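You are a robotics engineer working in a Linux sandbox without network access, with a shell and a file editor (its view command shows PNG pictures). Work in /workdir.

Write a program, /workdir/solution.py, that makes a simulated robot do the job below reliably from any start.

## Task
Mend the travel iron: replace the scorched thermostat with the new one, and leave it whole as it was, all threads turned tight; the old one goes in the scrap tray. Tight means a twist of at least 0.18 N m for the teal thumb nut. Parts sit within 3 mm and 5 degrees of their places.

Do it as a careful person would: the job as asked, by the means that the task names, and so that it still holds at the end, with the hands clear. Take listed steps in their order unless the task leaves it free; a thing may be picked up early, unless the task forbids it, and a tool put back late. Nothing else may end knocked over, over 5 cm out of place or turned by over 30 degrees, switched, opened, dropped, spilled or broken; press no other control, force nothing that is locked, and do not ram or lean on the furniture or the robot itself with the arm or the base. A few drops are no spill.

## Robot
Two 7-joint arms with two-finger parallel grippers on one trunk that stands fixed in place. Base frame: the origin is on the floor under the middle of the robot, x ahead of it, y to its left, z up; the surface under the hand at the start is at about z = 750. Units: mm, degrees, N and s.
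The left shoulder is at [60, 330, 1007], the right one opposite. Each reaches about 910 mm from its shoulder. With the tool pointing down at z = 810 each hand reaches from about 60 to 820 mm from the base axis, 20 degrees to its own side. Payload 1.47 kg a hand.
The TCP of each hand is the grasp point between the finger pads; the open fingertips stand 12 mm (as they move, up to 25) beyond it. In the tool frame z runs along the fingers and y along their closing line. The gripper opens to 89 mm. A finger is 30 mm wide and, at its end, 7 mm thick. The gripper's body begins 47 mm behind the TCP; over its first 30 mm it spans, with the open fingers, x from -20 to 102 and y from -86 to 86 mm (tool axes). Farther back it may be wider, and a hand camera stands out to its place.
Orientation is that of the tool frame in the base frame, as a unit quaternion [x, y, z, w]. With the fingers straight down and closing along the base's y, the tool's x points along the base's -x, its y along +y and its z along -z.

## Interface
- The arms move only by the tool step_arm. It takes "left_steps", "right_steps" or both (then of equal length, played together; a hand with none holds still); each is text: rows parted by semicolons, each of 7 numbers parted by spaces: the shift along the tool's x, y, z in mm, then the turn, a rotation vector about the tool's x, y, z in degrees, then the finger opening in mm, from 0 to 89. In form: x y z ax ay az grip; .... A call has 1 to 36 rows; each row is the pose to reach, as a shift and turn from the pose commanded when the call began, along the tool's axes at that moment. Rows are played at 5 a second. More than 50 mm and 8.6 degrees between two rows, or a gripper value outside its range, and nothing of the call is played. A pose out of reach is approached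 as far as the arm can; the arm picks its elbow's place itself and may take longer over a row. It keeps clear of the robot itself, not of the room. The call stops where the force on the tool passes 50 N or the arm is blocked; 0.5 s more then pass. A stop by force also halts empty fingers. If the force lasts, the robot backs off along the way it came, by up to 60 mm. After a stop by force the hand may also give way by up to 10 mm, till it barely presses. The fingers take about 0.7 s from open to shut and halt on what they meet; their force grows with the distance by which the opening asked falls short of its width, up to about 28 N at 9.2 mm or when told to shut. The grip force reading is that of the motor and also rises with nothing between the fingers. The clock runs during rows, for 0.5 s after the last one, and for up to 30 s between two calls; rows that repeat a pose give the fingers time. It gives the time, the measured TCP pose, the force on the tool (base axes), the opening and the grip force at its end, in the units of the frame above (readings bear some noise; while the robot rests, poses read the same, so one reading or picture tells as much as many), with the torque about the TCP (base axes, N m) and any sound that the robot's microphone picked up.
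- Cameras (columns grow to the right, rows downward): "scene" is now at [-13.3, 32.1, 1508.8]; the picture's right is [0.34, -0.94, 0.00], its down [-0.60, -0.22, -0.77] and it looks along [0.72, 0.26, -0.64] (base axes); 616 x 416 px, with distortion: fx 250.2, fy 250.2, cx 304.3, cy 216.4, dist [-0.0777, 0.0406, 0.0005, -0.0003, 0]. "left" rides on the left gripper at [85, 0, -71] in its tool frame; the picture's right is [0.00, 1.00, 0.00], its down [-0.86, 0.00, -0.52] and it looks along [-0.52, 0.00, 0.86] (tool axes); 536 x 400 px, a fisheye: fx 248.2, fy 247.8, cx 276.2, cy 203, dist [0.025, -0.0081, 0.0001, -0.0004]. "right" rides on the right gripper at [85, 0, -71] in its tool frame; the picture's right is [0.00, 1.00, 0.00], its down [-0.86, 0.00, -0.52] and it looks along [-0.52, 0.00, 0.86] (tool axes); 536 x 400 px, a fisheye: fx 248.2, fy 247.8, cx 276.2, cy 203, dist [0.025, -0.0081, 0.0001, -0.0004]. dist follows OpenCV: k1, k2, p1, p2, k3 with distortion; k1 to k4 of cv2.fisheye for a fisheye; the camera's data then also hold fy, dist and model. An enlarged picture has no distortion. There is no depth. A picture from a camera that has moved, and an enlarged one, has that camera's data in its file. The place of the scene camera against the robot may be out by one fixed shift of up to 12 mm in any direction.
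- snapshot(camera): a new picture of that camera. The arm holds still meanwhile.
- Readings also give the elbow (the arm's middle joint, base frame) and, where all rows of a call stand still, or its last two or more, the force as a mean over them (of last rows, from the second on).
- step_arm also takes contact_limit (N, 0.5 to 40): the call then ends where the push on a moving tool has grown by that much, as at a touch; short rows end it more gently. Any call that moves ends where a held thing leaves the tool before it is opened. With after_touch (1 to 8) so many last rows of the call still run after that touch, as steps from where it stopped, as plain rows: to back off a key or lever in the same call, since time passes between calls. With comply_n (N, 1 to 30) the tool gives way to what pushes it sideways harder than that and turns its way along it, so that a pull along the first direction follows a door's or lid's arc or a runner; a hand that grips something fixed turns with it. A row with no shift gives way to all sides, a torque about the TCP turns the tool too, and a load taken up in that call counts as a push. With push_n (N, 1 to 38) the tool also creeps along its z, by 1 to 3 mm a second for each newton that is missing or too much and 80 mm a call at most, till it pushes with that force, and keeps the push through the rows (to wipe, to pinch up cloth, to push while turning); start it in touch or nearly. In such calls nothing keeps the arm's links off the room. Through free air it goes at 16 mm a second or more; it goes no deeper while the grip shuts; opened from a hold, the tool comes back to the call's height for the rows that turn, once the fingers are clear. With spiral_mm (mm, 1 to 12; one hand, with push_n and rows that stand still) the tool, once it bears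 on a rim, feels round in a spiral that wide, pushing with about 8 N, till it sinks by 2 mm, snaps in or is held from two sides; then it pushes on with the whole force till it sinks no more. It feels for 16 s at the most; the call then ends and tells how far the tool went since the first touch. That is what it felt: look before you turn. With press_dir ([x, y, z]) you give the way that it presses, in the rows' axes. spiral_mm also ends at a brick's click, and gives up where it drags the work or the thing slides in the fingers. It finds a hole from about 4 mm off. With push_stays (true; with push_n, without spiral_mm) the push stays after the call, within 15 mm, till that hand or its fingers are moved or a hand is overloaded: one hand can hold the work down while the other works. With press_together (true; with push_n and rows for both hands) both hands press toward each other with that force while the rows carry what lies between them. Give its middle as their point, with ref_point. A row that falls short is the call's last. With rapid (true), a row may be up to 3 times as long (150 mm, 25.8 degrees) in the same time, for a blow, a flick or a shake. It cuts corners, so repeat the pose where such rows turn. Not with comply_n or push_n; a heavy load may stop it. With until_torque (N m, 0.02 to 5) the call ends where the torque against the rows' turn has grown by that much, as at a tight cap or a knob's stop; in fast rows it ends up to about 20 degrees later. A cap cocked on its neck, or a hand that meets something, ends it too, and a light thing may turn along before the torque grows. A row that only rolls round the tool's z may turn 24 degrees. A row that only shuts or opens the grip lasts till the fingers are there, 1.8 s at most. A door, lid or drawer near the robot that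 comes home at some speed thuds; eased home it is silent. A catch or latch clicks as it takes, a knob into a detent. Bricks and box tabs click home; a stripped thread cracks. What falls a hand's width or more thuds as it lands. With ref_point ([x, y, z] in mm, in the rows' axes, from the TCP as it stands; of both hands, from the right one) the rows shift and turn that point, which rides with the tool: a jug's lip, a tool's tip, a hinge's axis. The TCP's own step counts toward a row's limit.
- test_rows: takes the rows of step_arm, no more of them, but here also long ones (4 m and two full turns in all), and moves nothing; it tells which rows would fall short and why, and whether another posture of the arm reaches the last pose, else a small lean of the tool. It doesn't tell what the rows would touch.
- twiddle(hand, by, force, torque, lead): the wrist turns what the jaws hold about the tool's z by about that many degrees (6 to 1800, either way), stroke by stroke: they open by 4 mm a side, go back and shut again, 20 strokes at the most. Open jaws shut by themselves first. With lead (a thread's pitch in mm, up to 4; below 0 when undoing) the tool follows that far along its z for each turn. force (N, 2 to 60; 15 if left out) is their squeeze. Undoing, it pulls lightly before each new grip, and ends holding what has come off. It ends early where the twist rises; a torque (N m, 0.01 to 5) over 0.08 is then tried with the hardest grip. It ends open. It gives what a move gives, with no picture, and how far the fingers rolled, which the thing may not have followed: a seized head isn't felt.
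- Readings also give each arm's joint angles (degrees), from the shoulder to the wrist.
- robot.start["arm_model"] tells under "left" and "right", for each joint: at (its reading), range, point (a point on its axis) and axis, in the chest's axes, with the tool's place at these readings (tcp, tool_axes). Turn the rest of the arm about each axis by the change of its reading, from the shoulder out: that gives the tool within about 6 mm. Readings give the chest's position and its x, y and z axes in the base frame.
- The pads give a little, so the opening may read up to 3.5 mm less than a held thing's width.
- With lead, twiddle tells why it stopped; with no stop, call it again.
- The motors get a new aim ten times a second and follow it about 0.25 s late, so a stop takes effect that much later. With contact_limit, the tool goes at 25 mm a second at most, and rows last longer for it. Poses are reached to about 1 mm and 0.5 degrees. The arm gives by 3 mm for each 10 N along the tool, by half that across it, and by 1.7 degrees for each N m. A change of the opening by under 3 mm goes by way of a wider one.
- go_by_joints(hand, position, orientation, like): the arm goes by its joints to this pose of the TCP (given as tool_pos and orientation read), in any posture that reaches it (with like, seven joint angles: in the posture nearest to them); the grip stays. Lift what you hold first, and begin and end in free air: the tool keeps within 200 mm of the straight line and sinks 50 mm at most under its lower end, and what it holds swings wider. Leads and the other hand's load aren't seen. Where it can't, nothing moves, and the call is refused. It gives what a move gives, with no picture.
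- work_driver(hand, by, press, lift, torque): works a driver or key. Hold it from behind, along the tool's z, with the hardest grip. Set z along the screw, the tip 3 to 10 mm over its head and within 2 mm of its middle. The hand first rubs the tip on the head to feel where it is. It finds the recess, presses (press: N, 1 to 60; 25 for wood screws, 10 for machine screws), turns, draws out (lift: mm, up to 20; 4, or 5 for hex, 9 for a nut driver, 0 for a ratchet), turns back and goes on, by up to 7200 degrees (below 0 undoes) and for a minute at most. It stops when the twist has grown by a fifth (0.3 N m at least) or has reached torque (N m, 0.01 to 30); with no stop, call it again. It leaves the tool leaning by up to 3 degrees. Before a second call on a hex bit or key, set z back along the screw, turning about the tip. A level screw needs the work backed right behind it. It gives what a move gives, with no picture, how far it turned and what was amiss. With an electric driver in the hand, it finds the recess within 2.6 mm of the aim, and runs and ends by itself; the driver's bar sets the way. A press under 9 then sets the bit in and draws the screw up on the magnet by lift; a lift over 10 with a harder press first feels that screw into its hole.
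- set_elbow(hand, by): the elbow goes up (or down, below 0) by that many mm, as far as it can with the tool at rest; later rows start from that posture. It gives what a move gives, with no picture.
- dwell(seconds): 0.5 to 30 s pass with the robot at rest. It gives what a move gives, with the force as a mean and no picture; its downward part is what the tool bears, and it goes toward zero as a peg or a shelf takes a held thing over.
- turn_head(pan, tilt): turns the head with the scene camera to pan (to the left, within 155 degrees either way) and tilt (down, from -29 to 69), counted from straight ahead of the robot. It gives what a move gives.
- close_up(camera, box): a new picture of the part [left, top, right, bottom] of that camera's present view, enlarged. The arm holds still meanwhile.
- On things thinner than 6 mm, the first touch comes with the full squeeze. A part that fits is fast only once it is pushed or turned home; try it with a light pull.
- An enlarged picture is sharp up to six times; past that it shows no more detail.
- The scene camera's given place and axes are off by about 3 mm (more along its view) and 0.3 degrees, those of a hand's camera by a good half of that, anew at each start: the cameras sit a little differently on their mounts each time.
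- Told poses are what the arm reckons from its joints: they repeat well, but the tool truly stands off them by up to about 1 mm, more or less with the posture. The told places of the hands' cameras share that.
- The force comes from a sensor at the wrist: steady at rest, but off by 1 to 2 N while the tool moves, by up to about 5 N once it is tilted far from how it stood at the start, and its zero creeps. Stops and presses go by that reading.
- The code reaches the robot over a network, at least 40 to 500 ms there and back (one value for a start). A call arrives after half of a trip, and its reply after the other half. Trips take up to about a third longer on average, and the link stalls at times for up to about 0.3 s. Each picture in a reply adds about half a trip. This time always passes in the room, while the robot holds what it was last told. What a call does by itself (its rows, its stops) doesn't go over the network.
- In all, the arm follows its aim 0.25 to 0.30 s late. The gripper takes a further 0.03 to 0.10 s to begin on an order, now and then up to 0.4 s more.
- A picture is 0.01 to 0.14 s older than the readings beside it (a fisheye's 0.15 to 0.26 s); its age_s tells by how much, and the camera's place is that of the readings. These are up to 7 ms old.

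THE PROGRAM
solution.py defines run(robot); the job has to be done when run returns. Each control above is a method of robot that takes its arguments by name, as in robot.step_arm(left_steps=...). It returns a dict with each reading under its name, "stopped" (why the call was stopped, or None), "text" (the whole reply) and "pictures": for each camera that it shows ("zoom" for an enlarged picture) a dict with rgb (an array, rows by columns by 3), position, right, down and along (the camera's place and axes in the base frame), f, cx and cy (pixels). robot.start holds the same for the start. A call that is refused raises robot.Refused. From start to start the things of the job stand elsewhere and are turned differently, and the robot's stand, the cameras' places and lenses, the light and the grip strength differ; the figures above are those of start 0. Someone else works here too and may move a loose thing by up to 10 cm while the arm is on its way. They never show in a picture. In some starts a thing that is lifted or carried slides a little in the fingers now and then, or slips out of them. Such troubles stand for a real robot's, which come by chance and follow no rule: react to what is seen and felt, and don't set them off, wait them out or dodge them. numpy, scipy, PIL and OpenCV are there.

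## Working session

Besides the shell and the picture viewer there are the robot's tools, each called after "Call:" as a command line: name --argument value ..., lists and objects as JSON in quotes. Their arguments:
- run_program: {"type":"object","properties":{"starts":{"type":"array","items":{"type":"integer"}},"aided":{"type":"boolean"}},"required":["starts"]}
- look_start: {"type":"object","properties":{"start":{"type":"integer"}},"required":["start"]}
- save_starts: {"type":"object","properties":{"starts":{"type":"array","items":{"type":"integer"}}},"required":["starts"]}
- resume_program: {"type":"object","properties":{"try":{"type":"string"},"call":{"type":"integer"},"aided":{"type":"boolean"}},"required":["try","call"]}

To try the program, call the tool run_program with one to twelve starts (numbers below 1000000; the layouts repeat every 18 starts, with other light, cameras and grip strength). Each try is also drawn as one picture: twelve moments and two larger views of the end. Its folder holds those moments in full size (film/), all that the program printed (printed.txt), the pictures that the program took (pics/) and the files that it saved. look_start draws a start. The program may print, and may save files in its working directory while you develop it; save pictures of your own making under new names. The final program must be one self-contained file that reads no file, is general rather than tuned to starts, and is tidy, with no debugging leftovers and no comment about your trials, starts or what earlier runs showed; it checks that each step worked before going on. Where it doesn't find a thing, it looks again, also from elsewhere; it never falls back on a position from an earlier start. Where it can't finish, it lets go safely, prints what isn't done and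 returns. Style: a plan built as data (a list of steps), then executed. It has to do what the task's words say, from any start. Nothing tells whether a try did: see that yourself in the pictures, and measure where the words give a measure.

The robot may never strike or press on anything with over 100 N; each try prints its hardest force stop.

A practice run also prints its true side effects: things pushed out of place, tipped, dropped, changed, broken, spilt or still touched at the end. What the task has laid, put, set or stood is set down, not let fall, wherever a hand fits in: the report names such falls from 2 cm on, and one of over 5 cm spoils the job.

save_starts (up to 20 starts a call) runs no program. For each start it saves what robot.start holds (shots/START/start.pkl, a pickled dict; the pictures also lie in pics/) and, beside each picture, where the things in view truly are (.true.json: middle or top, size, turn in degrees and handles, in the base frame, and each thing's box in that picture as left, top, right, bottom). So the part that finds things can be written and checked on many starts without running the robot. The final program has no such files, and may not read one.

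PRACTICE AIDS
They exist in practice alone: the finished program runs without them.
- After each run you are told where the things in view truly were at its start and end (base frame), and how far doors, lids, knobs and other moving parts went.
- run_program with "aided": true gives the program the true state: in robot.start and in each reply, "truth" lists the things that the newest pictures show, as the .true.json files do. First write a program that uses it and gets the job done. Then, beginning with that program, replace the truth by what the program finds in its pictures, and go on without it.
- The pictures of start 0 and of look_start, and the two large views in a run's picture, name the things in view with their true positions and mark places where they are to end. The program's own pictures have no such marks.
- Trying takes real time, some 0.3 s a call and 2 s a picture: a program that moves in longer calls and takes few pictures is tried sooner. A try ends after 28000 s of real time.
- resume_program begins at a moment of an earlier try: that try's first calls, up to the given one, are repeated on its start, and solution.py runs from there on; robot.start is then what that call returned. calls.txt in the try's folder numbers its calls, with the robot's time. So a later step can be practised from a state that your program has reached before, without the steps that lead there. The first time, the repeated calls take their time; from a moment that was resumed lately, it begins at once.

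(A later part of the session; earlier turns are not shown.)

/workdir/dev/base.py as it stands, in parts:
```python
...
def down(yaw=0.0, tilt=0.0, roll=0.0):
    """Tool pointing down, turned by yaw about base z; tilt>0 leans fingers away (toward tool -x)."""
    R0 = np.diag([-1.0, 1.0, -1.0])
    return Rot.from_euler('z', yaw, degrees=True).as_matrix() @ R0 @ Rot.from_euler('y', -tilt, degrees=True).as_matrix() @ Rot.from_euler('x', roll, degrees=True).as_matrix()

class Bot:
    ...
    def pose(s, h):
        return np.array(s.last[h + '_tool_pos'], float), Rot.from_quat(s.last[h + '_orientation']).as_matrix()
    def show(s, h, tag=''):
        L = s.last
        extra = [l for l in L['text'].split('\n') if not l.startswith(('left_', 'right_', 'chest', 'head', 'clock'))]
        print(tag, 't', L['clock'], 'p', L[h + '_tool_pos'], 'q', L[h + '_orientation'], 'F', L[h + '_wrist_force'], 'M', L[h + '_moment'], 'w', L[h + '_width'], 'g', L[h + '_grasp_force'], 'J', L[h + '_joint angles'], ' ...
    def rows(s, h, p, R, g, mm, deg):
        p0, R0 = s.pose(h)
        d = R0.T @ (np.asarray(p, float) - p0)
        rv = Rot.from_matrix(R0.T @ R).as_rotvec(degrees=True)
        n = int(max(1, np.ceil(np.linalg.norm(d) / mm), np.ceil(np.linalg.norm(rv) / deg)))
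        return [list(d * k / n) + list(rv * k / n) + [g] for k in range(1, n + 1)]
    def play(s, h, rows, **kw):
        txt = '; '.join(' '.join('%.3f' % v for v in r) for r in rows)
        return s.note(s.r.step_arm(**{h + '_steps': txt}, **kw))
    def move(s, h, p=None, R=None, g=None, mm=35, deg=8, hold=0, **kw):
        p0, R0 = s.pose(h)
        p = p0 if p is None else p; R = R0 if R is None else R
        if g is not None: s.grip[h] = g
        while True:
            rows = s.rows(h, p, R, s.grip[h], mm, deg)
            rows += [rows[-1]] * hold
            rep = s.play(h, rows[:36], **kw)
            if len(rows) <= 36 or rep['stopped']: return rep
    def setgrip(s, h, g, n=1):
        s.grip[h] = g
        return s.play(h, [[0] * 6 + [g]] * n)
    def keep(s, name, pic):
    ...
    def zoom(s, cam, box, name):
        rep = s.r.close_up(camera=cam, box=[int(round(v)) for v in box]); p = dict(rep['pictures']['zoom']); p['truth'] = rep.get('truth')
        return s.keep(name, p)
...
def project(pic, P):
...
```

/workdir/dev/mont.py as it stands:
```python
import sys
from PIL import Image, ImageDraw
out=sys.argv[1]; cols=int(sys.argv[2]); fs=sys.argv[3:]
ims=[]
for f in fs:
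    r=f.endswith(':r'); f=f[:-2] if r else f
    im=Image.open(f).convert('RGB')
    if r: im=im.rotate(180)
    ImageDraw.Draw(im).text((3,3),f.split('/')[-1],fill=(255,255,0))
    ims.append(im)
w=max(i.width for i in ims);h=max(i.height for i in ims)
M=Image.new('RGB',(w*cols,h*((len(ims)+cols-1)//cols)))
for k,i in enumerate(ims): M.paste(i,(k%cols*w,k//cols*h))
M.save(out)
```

View /tmp/m.png

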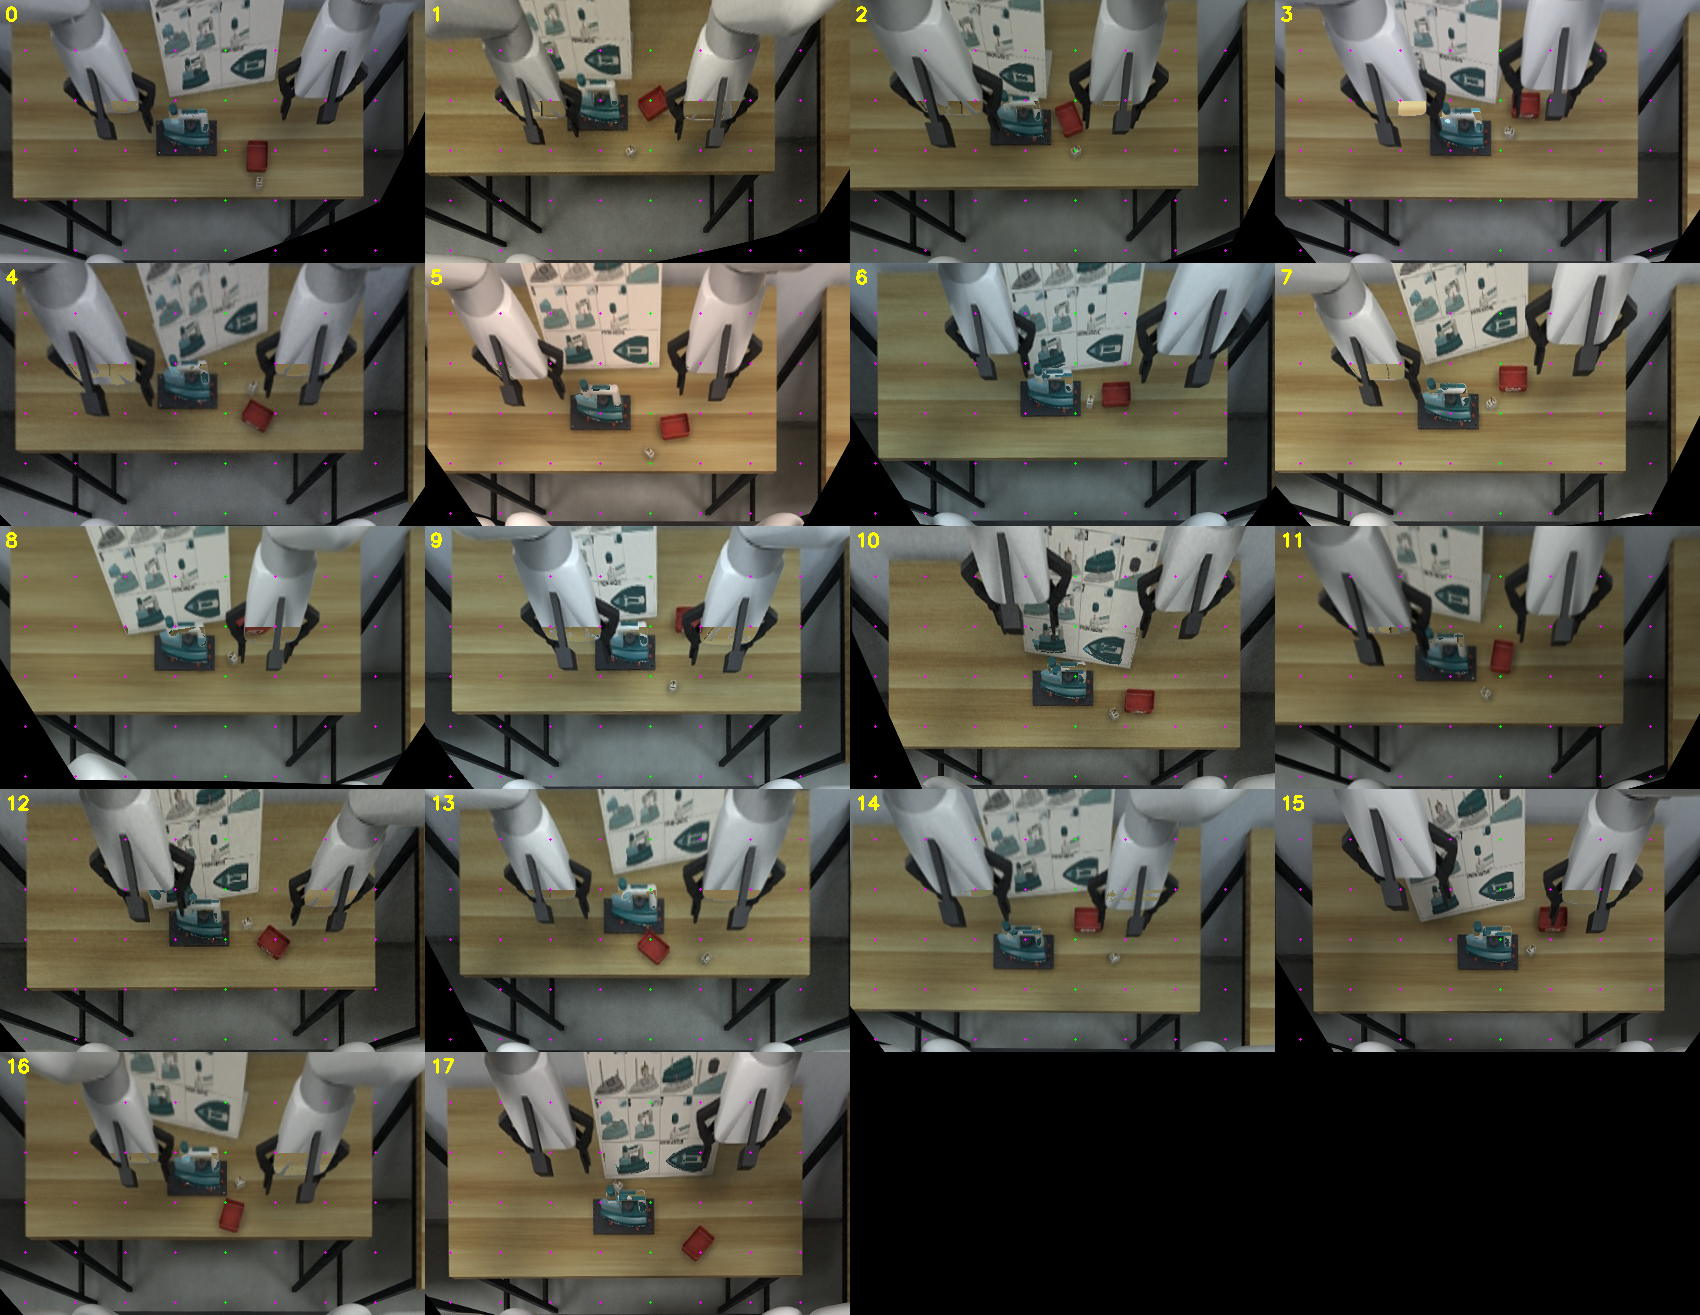

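```bash
cd /workdir && cat >> dev/base.py <<'EOF'

def tr(p, *names):
    for t in p.get('truth') or []:
        if any(n in t['name'] for n in names): print('   TRUE', [v for k, v in t.items() if k != 'box'])

CAM = np.array([85., 0, -71]); ALONG = np.array([-.515, 0, .857])
def view(b, h, P, yaw, tilt, dist, size, name, off=12):
    """camera looks at P, which shows off degrees above the optical axis"""
    R = down(yaw, tilt); a = np.radians(31 - off)
    d = np.array([-np.sin(a), 0, np.cos(a)])
    b.move(h, np.asarray(P, float) - R @ (CAM + d * dist), R, hold=1)
    return shot(b, h, P, size, name)

def shot(b, h, P, size, name):
    p, R = b.pose(h)
    c = dict(position=p + R @ CAM, right=R[:, 1], down=R @ [-.857, 0, -.515], along=R @ ALONG, f=248.2, cx=276.2, cy=203, model='fisheye', dist=[.025, -.008, 0, 0], rgb=np.zeros((400, 536, 3)))
    half = 248 * np.arctan(size / 2 / np.linalg.norm(c['position'] - P))
    u, v = project(c, P)
    return b.zoom(h, [max(0, u - half), max(0, v - half), min(536, u + half), min(400, v + half)], name)
EOF
sed -i "s/'stop', L\['stopped'\], extra)/'stop', (L['stopped'] or '')[:70], [e for e in extra if not e.startswith(('left j','right j','stopped'))])/" dev/base.py
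cat > dev/e3.py <<'EOF'

def run(robot):
    b = Bot(robot); L = 'left'
    X, Y = 643.5, 151
    R = down(90)
    p, R0 = b.pose(L)
    b.move(L, p + [0, 0, 50], mm=10); b.show(L)
    b.move(L, [X - 50, Y + 30, 950], down(0))
    b.move(L, [X - 150, Y + 40, 950], R)
    b.zoom(L, [176, 150, 376, 350], 'hand_nut')
    def put(x, y, z, g, name):
        b.move(L, [x, y, z + 8], R, mm=20)
        b.move(L, [x, y, z - 5], R, mm=1, contact_limit=2); b.show(L, 'put')
        b.setgrip(L, g); b.move(L, [x, y, z + 70], R, mm=20)
        tr(shot(b, L, [x, y, 770], 200, 'put_' + name), name)
    put(X - 150, Y + 40, 781, 45, 'nut')
    def take(dy, z, g, lift, name):
        b.move(L, [b.pose(L)[0][0], b.pose(L)[0][1], 930], R, g=g)
        b.move(L, [X, Y + dy, 930], R)
        b.move(L, [X, Y + dy, z + 30], R, mm=20)
        b.move(L, [X, Y + dy, z], R, mm=5, contact_limit=5); b.show(L, 'at')
        b.setgrip(L, 0); b.show(L, 'shut')
        tr(b.zoom(L, [126, 80, 426, 380], 'seat_' + name), name)
        b.move(L, [X, Y + dy, z + lift], R, mm=5, contact_limit=12); b.show(L, 'lift')
        tr(b.zoom(L, [126, 80, 426, 380], 'hand_' + name), name, 'sole')
    take(-22, 862, 50, 60, 'handle')
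    b.move(L, [X - 110, Y + 420, 922], R)
    put(X - 110, Y + 420, 862 - 48, 60, 'handle')
    take(22, 830, 65, 85, 'tank')
    b.move(L, [X - 150, Y + 250, 915], R)
    put(X - 150, Y + 250, 830 - 48, 65, 'tank')
    take(-22, 825, 55, 80, 'wheel')
    b.move(L, [X - 150, Y - 22, 905], R)
    b.move(L, [X - 150, Y + 140, 905], R)
    put(X - 150, Y + 140, 825 - 48, 55, 'wheel')
    b.move(L, [X - 150, Y + 140, 930], R, g=89)
    for k, (yaw, tilt) in enumerate([(90, -15), (90, 20), (20, 25), (0, 50), (-30, 10)]):
        tr(view(b, L, [X, Y, 795], yaw, tilt, 270, 230, 'iron_skirt%d' % k), 'skirt', 'scorch'); b.show(L)
EOF
cat dev/base.py dev/e3.py > solution.py
```

```text
(no output)
```

Call:
resume_program --try "runs/003_start0" --call 34 --aided true

```text
start 0: the program ran to its end; ended at 440 s after 142 calls; force stops 0; side effects: none; picture: runs/004_start0/film.png
truly, at the start (base frame, mm): new thermostat middle [461.0, -129.0, 770.0], turned 174.0 degrees; teal iron skirt middle [643.0, 152.0, 780.0], turned -90.0 degrees; grey heat wheel middle [643.0, 130.0, 805.0], turned -90.0 degrees; blue water tank middle [643.0, 193.0, 814.0], turned -90.0 degrees; white iron handle middle [643.0, 133.0, 828.0], turned -90.0 degrees; teal thumb nut middle [643.0, 182.0, 867.0], turned -90.0 degrees; scrap tray top [562.0, -122.0, 754.0], turned -2.0 degrees; scrap tray middle [562.0, -122.0, 762.0], turned -2.0 degrees; iron soleplate middle [643.0, 152.0, 813.0], turned -90.0 degrees
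truly, at the end (base frame, mm): new thermostat middle [461.0, -129.0, 770.0], turned 174.0 degrees; teal iron skirt middle [644.0, 151.0, 780.0], turned -90.0 degrees; grey heat wheel middle [644.0, 129.0, 805.0], turned -90.0 degrees; blue water tank middle [644.0, 192.0, 814.0], turned -90.0 degrees; white iron handle middle [644.0, 132.0, 828.0], turned -90.0 degrees; teal thumb nut middle [553.0, 569.0, 759.0], turned -71.0 degrees; scorched thermostat middle [644.0, 129.0, 790.0], turned -90.0 degrees; scrap tray top [562.0, -122.0, 754.0], turned -2.0 degrees; iron soleplate middle [643.0, 151.0, 813.0], turned -90.0 degrees; scrap tray middle [562.0, -122.0, 762.0], turned -2.0 degrees; leaflet middle [934.0, 28.0, 883.0], turned -81.0 degrees
 the shoulder); short by 7.0 mm and 0.0 degrees)']
   TRUE ['grey heat wheel', [644.0, 129.0, 805.0], [34.0, 33.0, 14.0], -90.0, 0, [798.0, 812.0]]
   TRUE ['iron soleplate', [643.0, 151.0, 813.0], [180.0, 92.0, 111.0], -90.0, 0, [758.0, 869.0]]
put t 425.0 p [493.4, 291.3, 773.4] q [-0.707, 0.708, 0.002, -0.001] F [-0.1, 0.2, 0.4] M [-0.05, 0.0, -0.01] w 0.0 g 21.9 J [141.2, -60.6, -110.4, 105.8, 115.7, -65.0, 145.7] stop stopped in row 13 (left hand): the force on the tool changed by as muc []
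   TRUE ['grey heat wheel', [644.0, 129.0, 805.0], [34.0, 33.0, 14.0], -90.0, 0, [798.0, 812.0]]
   TRUE ['teal iron skirt', [644.0, 151.0, 780.0], [177.0, 90.0, 35.0], -90.0, 0, [763.0, 798.0]]
 t 431.0 p [599.5, 222.5, 961.0] q [-0.704, 0.704, -0.068, -0.066] F [-0.3, 0.5, -0.2] M [-0.1, -0.04, 0.0] w 88.8 g 0.1 J [175.4, -65.1, -116.5, 29.7, 134.6, -95.2, 113.4] stop  ['left hand out of reach, approached as far as the arm can: row 5 (row 5: joint 1, 6 at its end (1 is at the shoulder); short by 22.0 mm and 2.0 degrees)']
   TRUE ['teal iron skirt', [644.0, 151.0, 780.0], [177.0, 90.0, 35.0], -90.0, 0, [763.0, 798.0]]
 t 432.1 p [599.2, 219.1, 960.2] q [-0.704, 0.705, -0.066, -0.06] F [-0.2, 0.3, -0.1] M [-0.06, -0.03, -0.01] w 88.8 g 0.1 J [175.0, -64.3, -116.7, 32.1, 134.6, -94.1, 114.7] stop  ['left hand out of reach, approached as far as the arm can: row 1 (row 1: joint 1, 6 at its end (1 is at the shoulder); short by 26.0 mm and 5.0 degrees)']
   TRUE ['teal iron skirt', [644.0, 151.0, 780.0], [177.0, 90.0, 35.0], -90.0, 0, [763.0, 798.0]]
   TRUE ['scorched thermostat', [644.0, 129.0, 790.0], [34.0, 22.0, 40.0], -90.0, 0, [770.0, 809.0]]
 t 435.3 p [567.9, 123.4, 961.6] q [-0.17, 0.961, 0.039, 0.214] F [0.0, 0.5, 0.2] M [-0.07, 0.01, -0.05] w 88.8 g 0.1 J [175.3, -47.2, -113.0, 80.9, 111.1, -77.9, 87.8] stop  []
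   TRUE ['teal iron skirt', [644.0, 151.0, 780.0], [177.0, 90.0, 35.0], -90.0, 0, [763.0, 798.0]]
 t 437.2 p [500.8, 150.9, 910.7] q [0.0, 0.907, -0.001, 0.42] F [-0.3, 0.2, -0.7] M [-0.04, -0.11, -0.08] w 88.8 g 0.0 J [156.7, -20.0, -107.5, 144.8, 72.2, -51.7, 135.5] stop  []
   TRUE ['teal iron skirt', [644.0, 151.0, 780.0], [177.0, 90.0, 35.0], -90.0, 0, [763.0, 798.0]]
   TRUE ['scorched thermostat', [644.0, 129.0, 790.0], [34.0, 22.0, 40.0], -90.0, 0, [770.0, 809.0]]
 t 439.9 p [610.7, 169.1, 975.7] q [0.258, 0.962, -0.025, 0.091] F [-0.1, 0.7, 0.2] M [-0.12, -0.02, -0.04] w 88.8 g 0.1 J [175.4, -67.0, -92.0, 43.4, 105.8, -94.6, 10.4] stop  []
```

```bash
cd /workdir/runs/004_start0; grep -v TRUE printed.txt | cut -c1-330 | head -8
```

```text
 t 257.8 p [642.1, 181.8, 951.0] q [0.496, 0.868, -0.008, -0.009] F [-0.1, 0.1, 0.2] M [-0.02, -0.02, -0.01] w 26.4 g 28.1 J [152.7, -42.6, -118.3, 80.6, -36.4, 79.6, 155.4] stop  []
put t 340.1 p [501.5, 235.5, 783.3] q [-0.414, 0.882, -0.205, 0.088] F [0.4, 0.4, 0.7] M [-0.07, 0.01, -0.05] w 26.4 g 27.4 J [173.7, -12.2, -158.4, 142.9, 70.3, 7.7, 175.7] stop stopped in row 3 (left hand): the force on the tool changed by as much []
at t 354.0 p [516.2, 223.5, 782.7] q [-0.459, 0.856, -0.214, 0.102] F [-0.1, 0.6, -0.5] M [-0.15, -0.1, -0.06] w 50.1 g 0.0 J [174.9, -15.2, -156.3, 139.5, 79.0, 3.0, 174.6] stop  ['left hand out of reach, approached as far as the arm can: row 1 (row 1: joint 1, 7 at its end (1 is at the shoulder); short by 4.0 mm and 1.0 degree
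shut t 355.2 p [517.5, 224.1, 787.4] q [-0.458, 0.855, -0.217, 0.106] F [-0.5, 0.5, 6.3] M [-0.17, -0.16, -0.06] w 10.5 g 28.3 J [174.5, -14.6, -156.0, 139.6, 79.4, 3.2, 174.1] stop  []
lift t 375.3 p [533.7, 202.3, 791.3] q [-0.513, 0.82, -0.215, 0.132] F [8.7, 1.9, -0.7] M [-0.58, -0.17, -0.2] w 7.5 g 27.9 J [165.0, -22.6, -139.6, 130.8, 99.5, -11.2, 160.8] stop stopped in row 2 (left hand): the force on the tool changed by as much []
put t 384.3 p [533.9, 571.1, 810.2] q [0.708, -0.706, 0.0, -0.003] F [-0.1, 0.1, 0.0] M [-0.02, -0.01, -0.01] w 6.9 g 27.8 J [125.5, -68.1, -114.7, 68.6, 119.9, -76.9, 96.0] stop  []
at t 394.4 p [615.7, 255.1, 901.6] q [-0.707, 0.707, -0.004, 0.003] F [-0.4, 0.2, -0.3] M [-0.03, -0.05, 0.0] w 65.1 g 0.1 J [176.4, -71.1, -114.2, 30.2, 119.9, -94.4, 113.8] stop  ['left hand out of reach, approached as far as the arm can: row 6 (row 6: joint 1, 6 at its end (1 is at the shoulder); short by 6.0 mm and 0.0 degre
shut t 395.9 p [615.8, 255.1, 901.8] q [-0.707, 0.707, -0.004, 0.003] F [-0.4, 0.5, 0.1] M [-0.08, -0.05, 0.0] w 0.0 g 20.4 J [176.4, -71.1, -114.2, 30.2, 119.9, -94.3, 113.8] stop  []
```

```bash
cd /workdir && python3 - <<'EOF'
s=open('dev/base.py').read()
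a=s.index("    def rows(s"); b=s.index("    def play(s")
s=s[:a]+'''    def rows(s, h, p, R, g, mm, deg):
        p0, R0 = s.pose(h)
        d = R0.T @ (np.asarray(p, float) - p0)
        M = R0.T @ R
        ax = np.cross([0, 0, 1], M[:, 2]); sw = ax / (np.linalg.norm(ax) + 1e-12) * np.degrees(np.arctan2(np.linalg.norm(ax), M[2, 2]))
        T = Rot.from_rotvec(sw, degrees=True).as_matrix().T @ M
        tw = np.degrees(np.arctan2(T[1, 0], T[0, 0]))
        j7 = s.last[h + '_joint angles'][6]; sg = -1 if h == 'left' else 1
        if abs(j7 + sg * tw) > 200: tw -= 360 * np.sign(tw)
        n = int(max(1, np.ceil(np.linalg.norm(d) / mm), np.ceil(np.hypot(np.linalg.norm(sw), tw) / deg)))
        out = []
        for k in range(1, n + 1):
            rv = (Rot.from_rotvec(sw * k / n, degrees=True) * Rot.from_rotvec([0, 0, tw * k / n], degrees=True)).as_rotvec(degrees=True)
            out.append(list(d * k / n) + list(rv) + [g])
        return out
'''+s[b:]
s=s.replace("""        while True:
            rows = s.rows(h, p, R, s.grip[h], mm, deg)
            rows += [rows[-1]] * hold
            rep = s.play(h, rows[:36], **kw)
            if len(rows) <= 36 or rep['stopped']: return rep""","""        while True:
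            rows = s.rows(h, p, R, s.grip[h], mm, deg)
            m = 20 if np.linalg.norm(rows[0][3:6]) > 4.5 else 36
            rows += [rows[-1]] * hold
            rep = s.play(h, rows[:m], **kw)
            if 'out of reach' in rep['text']:
                s.show(h, 'REACH'); return rep
            if len(rows) <= m or rep['stopped']: return rep""")
open('dev/base.py','w').write(s)
s=open('dev/e3.py').read()
s=s.replace("    b.move(L, [X - 50, Y + 30, 950], down(0))\n","")
open('dev/e3.py','w').write(s)
EOF
cat dev/base.py dev/e3.py > solution.py
```

```text
(no output)
```

Call:
resume_program --try "runs/003_start0" --call 34 --aided true

```text
start 0: the program ran to its end; ended at 359 s after 63 calls; force stops 0; side effects: none; picture: runs/005_start0/film.png
truly, at the start (base frame, mm): new thermostat middle [461.0, -129.0, 770.0], turned 174.0 degrees; teal iron skirt middle [643.0, 152.0, 780.0], turned -90.0 degrees; grey heat wheel middle [643.0, 130.0, 805.0], turned -90.0 degrees; blue water tank middle [643.0, 193.0, 814.0], turned -90.0 degrees; white iron handle middle [643.0, 133.0, 828.0], turned -90.0 degrees; teal thumb nut middle [643.0, 182.0, 867.0], turned -90.0 degrees; scrap tray top [562.0, -122.0, 754.0], turned -2.0 degrees; scrap tray middle [562.0, -122.0, 762.0], turned -2.0 degrees; iron soleplate middle [643.0, 152.0, 813.0], turned -90.0 degrees
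truly, at the end (base frame, mm): new thermostat middle [461.0, -129.0, 770.0], turned 174.0 degrees; teal iron skirt middle [644.0, 151.0, 781.0], turned -90.0 degrees; grey heat wheel middle [495.0, 292.0, 757.0], turned -90.0 degrees; blue water tank middle [495.0, 423.0, 766.0], turned -89.0 degrees; white iron handle middle [534.0, 583.0, 767.0], turned -90.0 degrees; teal thumb nut middle [494.0, 192.0, 759.0], turned -103.0 degrees; scorched thermostat middle [644.0, 129.0, 790.0], turned -90.0 degrees; scrap tray top [562.0, -122.0, 754.0], turned -2.0 degrees; iron soleplate middle [644.0, 151.0, 813.0], turned -90.0 degrees; scrap tray middle [562.0, -122.0, 762.0], turned -2.0 degrees; leaflet middle [934.0, 28.0, 883.0], turned -81.0 degrees
 changed by as muc []
   TRUE ['grey heat wheel', [495.0, 292.0, 757.0], [34.0, 33.0, 14.0], -90.0, 0, [750.0, 764.0]]
   TRUE ['teal iron skirt', [644.0, 151.0, 781.0], [177.0, 90.0, 35.0], -90.0, 0, [763.0, 798.0]]
   TRUE ['scorched thermostat', [644.0, 129.0, 790.0], [34.0, 22.0, 40.0], -90.0, 0, [770.0, 809.0]]
 t 348.6 p [643.6, 194.7, 973.0] q [-0.698, 0.704, -0.091, -0.096] F [-0.1, 0.3, 0.0] M [-0.08, -0.02, -0.01] w 88.8 g 0.1 J [136.3, -67.6, -84.5, 82.8, -56.7, 87.9, -48.2] stop  []
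REACH t 350.7 p [643.1, 98.1, 968.7] q [0.702, -0.698, -0.097, -0.101] F [0.4, 0.4, 0.0] M [-0.05, 0.06, 0.01] w 88.8 g 0.0 J [175.3, -64.8, -94.6, 55.2, -77.6, 112.8, -41.2] stop  ['left hand out of reach, approached as far as the arm can: row 5 (row 5: joint 1 at its end (1 is at the shoulder); short by 12.0 mm and 4.0 degrees)']
   TRUE ['teal iron skirt', [644.0, 151.0, 781.0], [177.0, 90.0, 35.0], -90.0, 0, [763.0, 798.0]]
   TRUE ['scorched thermostat', [644.0, 129.0, 790.0], [34.0, 22.0, 40.0], -90.0, 0, [770.0, 809.0]]
 t 350.7 p [643.1, 98.1, 968.7] q [0.702, -0.698, -0.097, -0.101] F [0.4, 0.4, 0.0] M [-0.05, 0.06, 0.01] w 88.8 g 0.0 J [175.3, -64.8, -94.6, 55.2, -77.6, 112.8, -41.2] stop  ['left hand out of reach, approached as far as the arm can: row 5 (row 5: joint 1 at its end (1 is at the shoulder); short by 12.0 mm and 4.0 degrees)']
   TRUE ['teal iron skirt', [644.0, 151.0, 781.0], [177.0, 90.0, 35.0], -90.0, 0, [763.0, 798.0]]
   TRUE ['scorched thermostat', [644.0, 129.0, 790.0], [34.0, 22.0, 40.0], -90.0, 0, [770.0, 809.0]]
 t 353.7 p [567.3, 122.9, 960.9] q [-0.169, 0.962, 0.037, 0.212] F [0.1, 0.2, -0.1] M [-0.04, 0.0, -0.04] w 88.8 g 0.0 J [137.5, -65.8, -76.4, 113.2, -87.4, 93.5, -87.2] stop  []
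   TRUE ['teal iron skirt', [644.0, 151.0, 781.0], [177.0, 90.0, 35.0], -90.0, 0, [763.0, 798.0]]
   TRUE ['scorched thermostat', [644.0, 129.0, 790.0], [34.0, 22.0, 40.0], -90.0, 0, [770.0, 809.0]]
 t 355.8 p [501.2, 150.8, 910.1] q [0.001, 0.907, 0.001, 0.422] F [0.5, 0.6, -0.2] M [-0.07, 0.01, -0.11] w 88.8 g 0.1 J [113.0, -69.2, -77.4, 151.4, -120.2, 77.9, -84.1] stop  []
   TRUE ['teal iron skirt', [644.0, 151.0, 781.0], [177.0, 90.0, 35.0], -90.0, 0, [763.0, 798.0]]
   TRUE ['scorched thermostat', [644.0, 129.0, 790.0], [34.0, 22.0, 40.0], -90.0, 0, [770.0, 809.0]]
 t 358.4 p [613.6, 169.6, 976.9] q [0.256, 0.963, -0.022, 0.084] F [-0.1, 0.3, -0.2] M [-0.07, -0.02, -0.02] w 88.8 g 0.0 J [134.7, -69.1, -77.2, 96.4, -71.7, 90.5, -154.8] stop  []
```

```bash
cd /workdir/runs/005_start0; cat printed.txt | sed 's/ q \[[^]]*\]//; s/ M \[[^]]*\]//; s/ J \[[^]]*\]//' | cut -c1-150 | head -32; tail -1 calls.txt
```

```text
 t 257.8 p [642.8, 182.1, 950.5] F [-0.1, -0.3, -0.1] w 26.4 g 27.7 stop  []
put t 269.7 p [493.4, 191.1, 782.4] F [-0.1, 0.3, 0.5] w 26.4 g 28.4 stop stopped in row 9 (left hand): the force on the tool changed by as much []
   TRUE ['teal thumb nut', [494.0, 192.0, 759.0], [27.0, 27.0, 18.0], -103.0, 0, [750.0, 768.0]]
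at t 278.6 p [643.7, 129.1, 861.3] F [-0.1, 0.1, 0.6] w 50.1 g 0.0 stop  []
shut t 280.2 p [643.5, 128.9, 861.6] F [0.0, 0.4, 0.6] w 24.9 g 28.0 stop  []
   TRUE ['white iron handle', [644.0, 132.0, 828.0], [134.0, 32.0, 60.0], -90.0, 0, [798.0, 858.0]]
lift t 283.8 p [643.5, 128.2, 922.1] F [-0.1, 0.1, -0.5] w 24.9 g 28.0 stop  []
   TRUE ['white iron handle', [644.0, 131.0, 888.0], [134.0, 32.0, 60.0], -90.0, 0, [858.0, 918.0]]
   TRUE ['iron soleplate', [644.0, 151.0, 813.0], [180.0, 92.0, 111.0], -90.0, 0, [758.0, 869.0]]
put t 292.1 p [533.6, 571.4, 814.1] F [0.3, 0.1, 0.6] w 24.9 g 27.5 stop stopped in row 11 (left hand): the force on the tool changed by as muc []
   TRUE ['white iron handle', [534.0, 583.0, 767.0], [134.0, 32.0, 60.0], -90.0, 17, [719.0, 816.0]]
at t 304.5 p [642.6, 172.6, 830.2] F [0.0, 0.4, 0.3] w 65.1 g 0.0 stop  []
shut t 306.3 p [642.5, 172.5, 830.4] F [-0.1, 0.4, 0.5] w 43.2 g 27.5 stop  []
   TRUE ['blue water tank', [644.0, 193.0, 814.0], [73.0, 43.0, 32.0], -90.0, 0, [798.0, 830.0]]
lift t 310.6 p [643.9, 173.4, 914.3] F [-0.1, 0.4, -0.3] w 43.2 g 27.8 stop  []
   TRUE ['blue water tank', [645.0, 193.0, 898.0], [73.0, 43.0, 32.0], -90.0, 0, [882.0, 914.0]]
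   TRUE ['iron soleplate', [644.0, 151.0, 813.0], [180.0, 92.0, 111.0], -90.0, 0, [758.0, 869.0]]
put t 317.3 p [493.7, 401.8, 785.0] F [0.0, 0.2, 0.5] w 43.2 g 27.8 stop stopped in row 7 (left hand): the force on the tool changed by as much []
   TRUE ['blue water tank', [495.0, 423.0, 766.0], [73.0, 43.0, 32.0], -89.0, 0, [750.0, 782.0]]
at t 328.8 p [643.9, 129.0, 824.4] F [0.2, 0.5, 0.3] w 54.9 g 0.1 stop  []
shut t 330.1 p [643.7, 129.2, 824.8] F [-0.3, 0.2, 0.1] w 32.7 g 28.0 stop  []
   TRUE ['grey heat wheel', [645.0, 129.0, 805.0], [34.0, 33.0, 14.0], -90.0, 0, [798.0, 812.0]]
lift t 334.4 p [643.6, 128.9, 905.7] F [-0.2, 0.2, 0.4] w 32.7 g 27.8 stop  []
   TRUE ['grey heat wheel', [644.0, 129.0, 886.0], [34.0, 33.0, 14.0], -90.0, 0, [879.0, 893.0]]
   TRUE ['iron soleplate', [644.0, 151.0, 813.0], [180.0, 92.0, 111.0], -90.0, 0, [758.0, 869.0]]
put t 342.5 p [494.2, 291.3, 777.8] F [-0.1, 0.1, 0.5] w 32.7 g 27.9 stop stopped in row 10 (left hand): the force on the tool changed by as muc []
   TRUE ['grey heat wheel', [495.0, 292.0, 757.0], [34.0, 33.0, 14.0], -90.0, 0, [750.0, 764.0]]
   TRUE ['teal iron skirt', [644.0, 151.0, 781.0], [177.0, 90.0, 35.0], -90.0, 0, [763.0, 798.0]]
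   TRUE ['scorched thermostat', [644.0, 129.0, 790.0], [34.0, 22.0, 40.0], -90.0, 0, [770.0, 809.0]]
 t 348.6 p [643.6, 194.7, 973.0] F [-0.1, 0.3, 0.0] w 88.8 g 0.1 stop  []
REACH t 350.7 p [643.1, 98.1, 968.7] F [0.4, 0.4, 0.0] w 88.8 g 0.0 stop  ['left hand out of reach, approached as far as the arm can: row 5 (row 5: jo
   TRUE ['teal iron skirt', [644.0, 151.0, 781.0], [177.0, 90.0, 35.0], -90.0, 0, [763.0, 798.0]]
97 358.5 s close_up
```

```bash
cd /workdir/runs/005_start0; python3 ../../dev/mont.py /tmp/m.png 3 hand_nut.png:r hand_handle.png:r put_handle.png:r hand_tank.png:r seat_tank.png:r hand_wheel.png:r iron_skirt0.png:r iron_skirt2.png:r iron_skirt3.png:r
```

```text
(no output)
```

View /tmp/m.png

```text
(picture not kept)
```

```bash
cd /workdir && cat > dev/e4.py <<'EOF'

def run(robot):
    b = Bot(robot); L = 'left'
    X, Y = 643.5, 151
    R = down(90)
    def put(x, y, z, g, name):
        b.move(L, [x, y, z + 8], R, mm=20)
        b.move(L, [x, y, z - 5], R, mm=1, contact_limit=2); b.show(L, 'put')
        b.setgrip(L, g); b.move(L, [x, y, z + 70], R, mm=20)
        tr(shot(b, L, [x, y, 770], 240, 'put_' + name), name)
    def take(dy, z, g, lift, name):
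        b.move(L, [b.pose(L)[0][0], b.pose(L)[0][1], 930], R, g=g)
        b.move(L, [X, Y + dy, 930], R)
        b.move(L, [X, Y + dy, z + 30], R, mm=20)
        b.move(L, [X, Y + dy, z], R, mm=5, contact_limit=5); b.show(L, 'at')
        b.setgrip(L, 0); b.show(L, 'shut')
        tr(b.zoom(L, [126, 80, 426, 380], 'seat_' + name), name)
        b.move(L, [X, Y + dy, z + lift], R, mm=5, contact_limit=12); b.show(L, 'lift')
        tr(b.zoom(L, [126, 80, 426, 380], 'hand_' + name), name, 'sole')
    take(-14, 808, 85, 120, 'skirt')
    b.move(L, [X + 20, Y + 270, 928], R)
    put(X + 20, Y + 270, 808 - 13, 85, 'skirt')
    b.move(L, [X + 20, Y + 270, 960], R, g=89)
    for k, (yaw, tilt) in enumerate([(90, -15), (70, 10), (20, 25), (0, 50)]):
        tr(view(b, L, [X, Y, 795], yaw, tilt, 270, 230, 'iron_old%d' % k), 'sole')
        shot(b, L, [X, Y - 22, 785], 80, 'iron_oldz%d' % k)
        shot(b, L, [X, Y + 30, 860], 40, 'stud%d' % k)
    take(-22, 803, 45, 100, 'scorched')
    b.move(L, [X - 150, Y - 70, 903], R)
    put(X - 150, Y - 70, 783, 45, 'scorched')
    b.move(L, [X - 150, Y - 70, 960], R, g=89)
    for k, (yaw, tilt) in enumerate([(90, -15), (70, 10), (20, 25), (0, 50)]):
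        tr(view(b, L, [X, Y, 795], yaw, tilt, 270, 230, 'iron_bare%d' % k), 'sole')
        shot(b, L, [X, Y - 22, 775], 80, 'pocket%d' % k)
    for name, P, size, dist in [('skirt', [X + 20, Y + 284, 770], 210, 280), ('tank', [495, 423, 766], 100, 250), ('handle', [534, 583, 775], 165, 260), ('wheel', [495, 292, 757], 60, 250), ('nut', [494, 192, 759], 60, 250), ('scorched', [X - 150, Y - 70, 770], 70, 250)]:
        for k, (yaw, tilt) in enumerate([(0, 45), (0, -19), (90, 10), (200, -5), (270, 25)]):
            if k == 0: b.move(L, [P[0] - 50, P[1], 980], down(0))
            if k == 3: b.move(L, [P[0], P[1], 960], down(150))
            tr(view(b, L, P, yaw, tilt, dist + (30 if k == 0 else 0), size, '%s%d' % (name, k)), name)
EOF
cat dev/base.py dev/e4.py > solution.py
```

```text
(no output)
```

Call:
resume_program --try "runs/005_start0" --call 97 --aided true

```text
start 0: the program ran to its end; ended at 581 s after 136 calls; force stops 0; side effects: none; picture: runs/006_start0/film.png
truly, at the start (base frame, mm): new thermostat middle [461.0, -129.0, 770.0], turned 174.0 degrees; teal iron skirt middle [643.0, 152.0, 780.0], turned -90.0 degrees; grey heat wheel middle [643.0, 130.0, 805.0], turned -90.0 degrees; blue water tank middle [643.0, 193.0, 814.0], turned -90.0 degrees; white iron handle middle [643.0, 133.0, 828.0], turned -90.0 degrees; teal thumb nut middle [643.0, 182.0, 867.0], turned -90.0 degrees; scrap tray top [562.0, -122.0, 754.0], turned -2.0 degrees; scrap tray middle [562.0, -122.0, 762.0], turned -2.0 degrees; iron soleplate middle [643.0, 152.0, 813.0], turned -90.0 degrees
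truly, at the end (base frame, mm): new thermostat middle [461.0, -129.0, 770.0], turned 174.0 degrees; teal iron skirt middle [665.0, 436.0, 768.0], turned -90.0 degrees; grey heat wheel middle [495.0, 292.0, 757.0], turned -90.0 degrees; blue water tank middle [495.0, 423.0, 766.0], turned -90.0 degrees; white iron handle middle [534.0, 583.0, 767.0], turned -90.0 degrees; teal thumb nut middle [494.0, 192.0, 759.0], turned -103.0 degrees; scorched thermostat middle [495.0, 81.0, 770.0], turned -91.0 degrees; scrap tray top [562.0, -122.0, 754.0], turned -2.0 degrees; iron soleplate middle [644.0, 151.0, 813.0], turned -90.0 degrees; scrap tray middle [562.0, -122.0, 762.0], turned -2.0 degrees
rt by 15.0 mm and 5.0 degrees)"]
   TRUE ['grey heat wheel', [495.0, 292.0, 757.0], [34.0, 33.0, 14.0], -90.0, 0, [750.0, 764.0]]
   TRUE ['grey heat wheel', [495.0, 292.0, 757.0], [34.0, 33.0, 14.0], -90.0, 0, [750.0, 764.0]]
   TRUE ['grey heat wheel', [495.0, 292.0, 757.0], [34.0, 33.0, 14.0], -90.0, 0, [750.0, 764.0]]
   TRUE ['grey heat wheel', [495.0, 292.0, 757.0], [34.0, 33.0, 14.0], -90.0, 0, [750.0, 764.0]]
   TRUE ['grey heat wheel', [495.0, 292.0, 757.0], [34.0, 33.0, 14.0], -90.0, 0, [750.0, 764.0]]
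REACH t 535.1 p [380.7, 192.3, 919.3] q [-0.002, 0.964, -0.002, 0.266] F [0.1, 0.6, -0.4] M [-0.1, -0.03, -0.08] w 88.5 g 0.1 J [-38.5, -95.4, 67.6, 162.3, 81.7, 73.3, 158.0] stop  ["left hand out of reach, approached as far as the arm can: row 5 (row 5: the arm would meet the robot's body; short by 19.0 mm and 7.0 degrees)"]
   TRUE ['teal thumb nut', [494.0, 192.0, 759.0], [27.0, 27.0, 18.0], -103.0, 0, [750.0, 768.0]]
   TRUE ['teal thumb nut', [494.0, 192.0, 759.0], [27.0, 27.0, 18.0], -103.0, 0, [750.0, 768.0]]
   TRUE ['teal thumb nut', [494.0, 192.0, 759.0], [27.0, 27.0, 18.0], -103.0, 0, [750.0, 768.0]]
   TRUE ['teal thumb nut', [494.0, 192.0, 759.0], [27.0, 27.0, 18.0], -103.0, 0, [750.0, 768.0]]
   TRUE ['teal thumb nut', [494.0, 192.0, 759.0], [27.0, 27.0, 18.0], -103.0, 0, [750.0, 768.0]]
REACH t 557.1 p [457.6, 130.6, 960.7] q [0.215, 0.975, -0.061, 0.012] F [-0.4, 0.4, 0.0] M [-0.07, -0.05, -0.02] w 88.5 g 0.0 J [-151.2, 6.3, 175.1, 125.8, 7.1, 57.8, 175.4] stop  ['left hand out of reach, approached as far as the arm can: row 9 (row 9: joint 3, 7 at its end (1 is at the shoulder); short by 6.0 mm and 3.0 degrees)']
REACH t 557.9 p [455.9, 130.8, 959.5] q [0.216, 0.974, -0.062, 0.019] F [0.0, 0.5, 0.0] M [-0.08, 0.01, -0.02] w 88.5 g 0.0 J [-150.9, 7.0, 174.9, 127.0, 7.1, 56.6, 175.3] stop  ['left hand out of reach, approached as far as the arm can: row 1 (row 1: joint 3, 7 at its end (1 is at the shoulder); short by 17.0 mm and 7.0 degrees)']
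   TRUE ['scorched thermostat', [495.0, 81.0, 770.0], [34.0, 22.0, 40.0], -91.0, 0, [750.0, 789.0]]
   TRUE ['scorched thermostat', [495.0, 81.0, 770.0], [34.0, 22.0, 40.0], -91.0, 0, [750.0, 789.0]]
   TRUE ['scorched thermostat', [495.0, 81.0, 770.0], [34.0, 22.0, 40.0], -91.0, 0, [750.0, 789.0]]
   TRUE ['scorched thermostat', [495.0, 81.0, 770.0], [34.0, 22.0, 40.0], -91.0, 0, [750.0, 789.0]]
   TRUE ['scorched thermostat', [495.0, 81.0, 770.0], [34.0, 22.0, 40.0], -91.0, 0, [750.0, 789.0]]
```

```bash
cd /workdir/runs/006_start0; cat printed.txt | sed 's/ q \[[^]]*\]//; s/ M \[[^]]*\]//; s/ J \[[^]]*\]//' | cut -c1-150 | uniq | head -22; tail -1 calls.txt;  python3 ../../dev/mont.py /tmp/m.png 3 hand_skirt.png:r hand_scorched.png:r iron_old3.png:r iron_oldz2.png:r pocket0.png:r pocket2.png:r iron_bare0.png:r stud3.png:r skirt1.png:r
```

```text
at t 367.4 p [642.7, 136.5, 806.9] F [0.0, 0.4, 0.3] w 84.9 g 0.0 stop  []
shut t 369.2 p [643.3, 137.1, 807.7] F [0.2, 0.3, 0.5] w 54.3 g 28.1 stop  []
   TRUE ['teal iron skirt', [644.0, 151.0, 781.0], [177.0, 90.0, 35.0], -90.0, 0, [763.0, 799.0]]
lift t 375.1 p [643.5, 136.5, 928.0] F [0.3, 0.5, -0.5] w 54.3 g 27.8 stop  []
   TRUE ['teal iron skirt', [644.0, 151.0, 901.0], [177.0, 90.0, 35.0], -91.0, 0, [884.0, 919.0]]
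   TRUE ['iron soleplate', [644.0, 151.0, 813.0], [180.0, 92.0, 111.0], -90.0, 0, [758.0, 869.0]]
put t 382.8 p [663.7, 421.4, 794.7] F [0.0, 0.5, 0.3] w 54.3 g 27.8 stop stopped in row 12 (left hand): the force on the tool changed by as muc []
   TRUE ['teal iron skirt', [665.0, 436.0, 768.0], [177.0, 90.0, 35.0], -90.0, 0, [750.0, 785.0]]
   TRUE ['iron soleplate', [644.0, 151.0, 813.0], [180.0, 92.0, 111.0], -90.0, 0, [758.0, 869.0]]
at t 407.2 p [643.4, 128.9, 803.2] F [-0.2, 0.3, 0.0] w 44.7 g 0.0 stop  []
shut t 408.3 p [643.2, 128.8, 803.2] F [-1.0, -0.1, 0.2] w 21.9 g 27.9 stop  []
   TRUE ['scorched thermostat', [645.0, 129.0, 790.0], [34.0, 22.0, 40.0], -90.0, 1, [770.0, 810.0]]
lift t 413.2 p [643.9, 128.8, 903.4] F [0.1, 0.1, 0.0] w 21.9 g 28.2 stop  []
   TRUE ['scorched thermostat', [645.0, 129.0, 890.0], [34.0, 22.0, 40.0], -90.0, 1, [870.0, 910.0]]
   TRUE ['iron soleplate', [644.0, 151.0, 813.0], [180.0, 92.0, 111.0], -90.0, 0, [758.0, 869.0]]
put t 419.6 p [493.8, 80.8, 783.9] F [-0.3, 0.0, 0.3] w 21.9 g 27.6 stop stopped in row 10 (left hand): the force on the tool changed by as muc []
   TRUE ['scorched thermostat', [495.0, 81.0, 770.0], [34.0, 22.0, 40.0], -91.0, 0, [750.0, 789.0]]
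   TRUE ['iron soleplate', [644.0, 151.0, 813.0], [180.0, 92.0, 111.0], -90.0, 0, [758.0, 869.0]]
   TRUE ['teal iron skirt', [665.0, 436.0, 768.0], [177.0, 90.0, 35.0], -90.0, 0, [750.0, 785.0]]
REACH t 441.5 p [692.8, 434.3, 951.3] F [-0.4, 0.1, 0.0] w 88.5 g 0.1 stop  ['left hand out of reach, approached as far as the arm can: row 8 (row 8: 
   TRUE ['teal iron skirt', [665.0, 436.0, 768.0], [177.0, 90.0, 35.0], -90.0, 0, [750.0, 785.0]]
REACH t 459.1 p [368.6, 423.0, 912.4] F [0.3, 0.4, -0.3] w 88.5 g 0.1 stop  ["left hand out of reach, approached as far as the arm can: row 6 (row 6: 
233 580.6 s close_up
```

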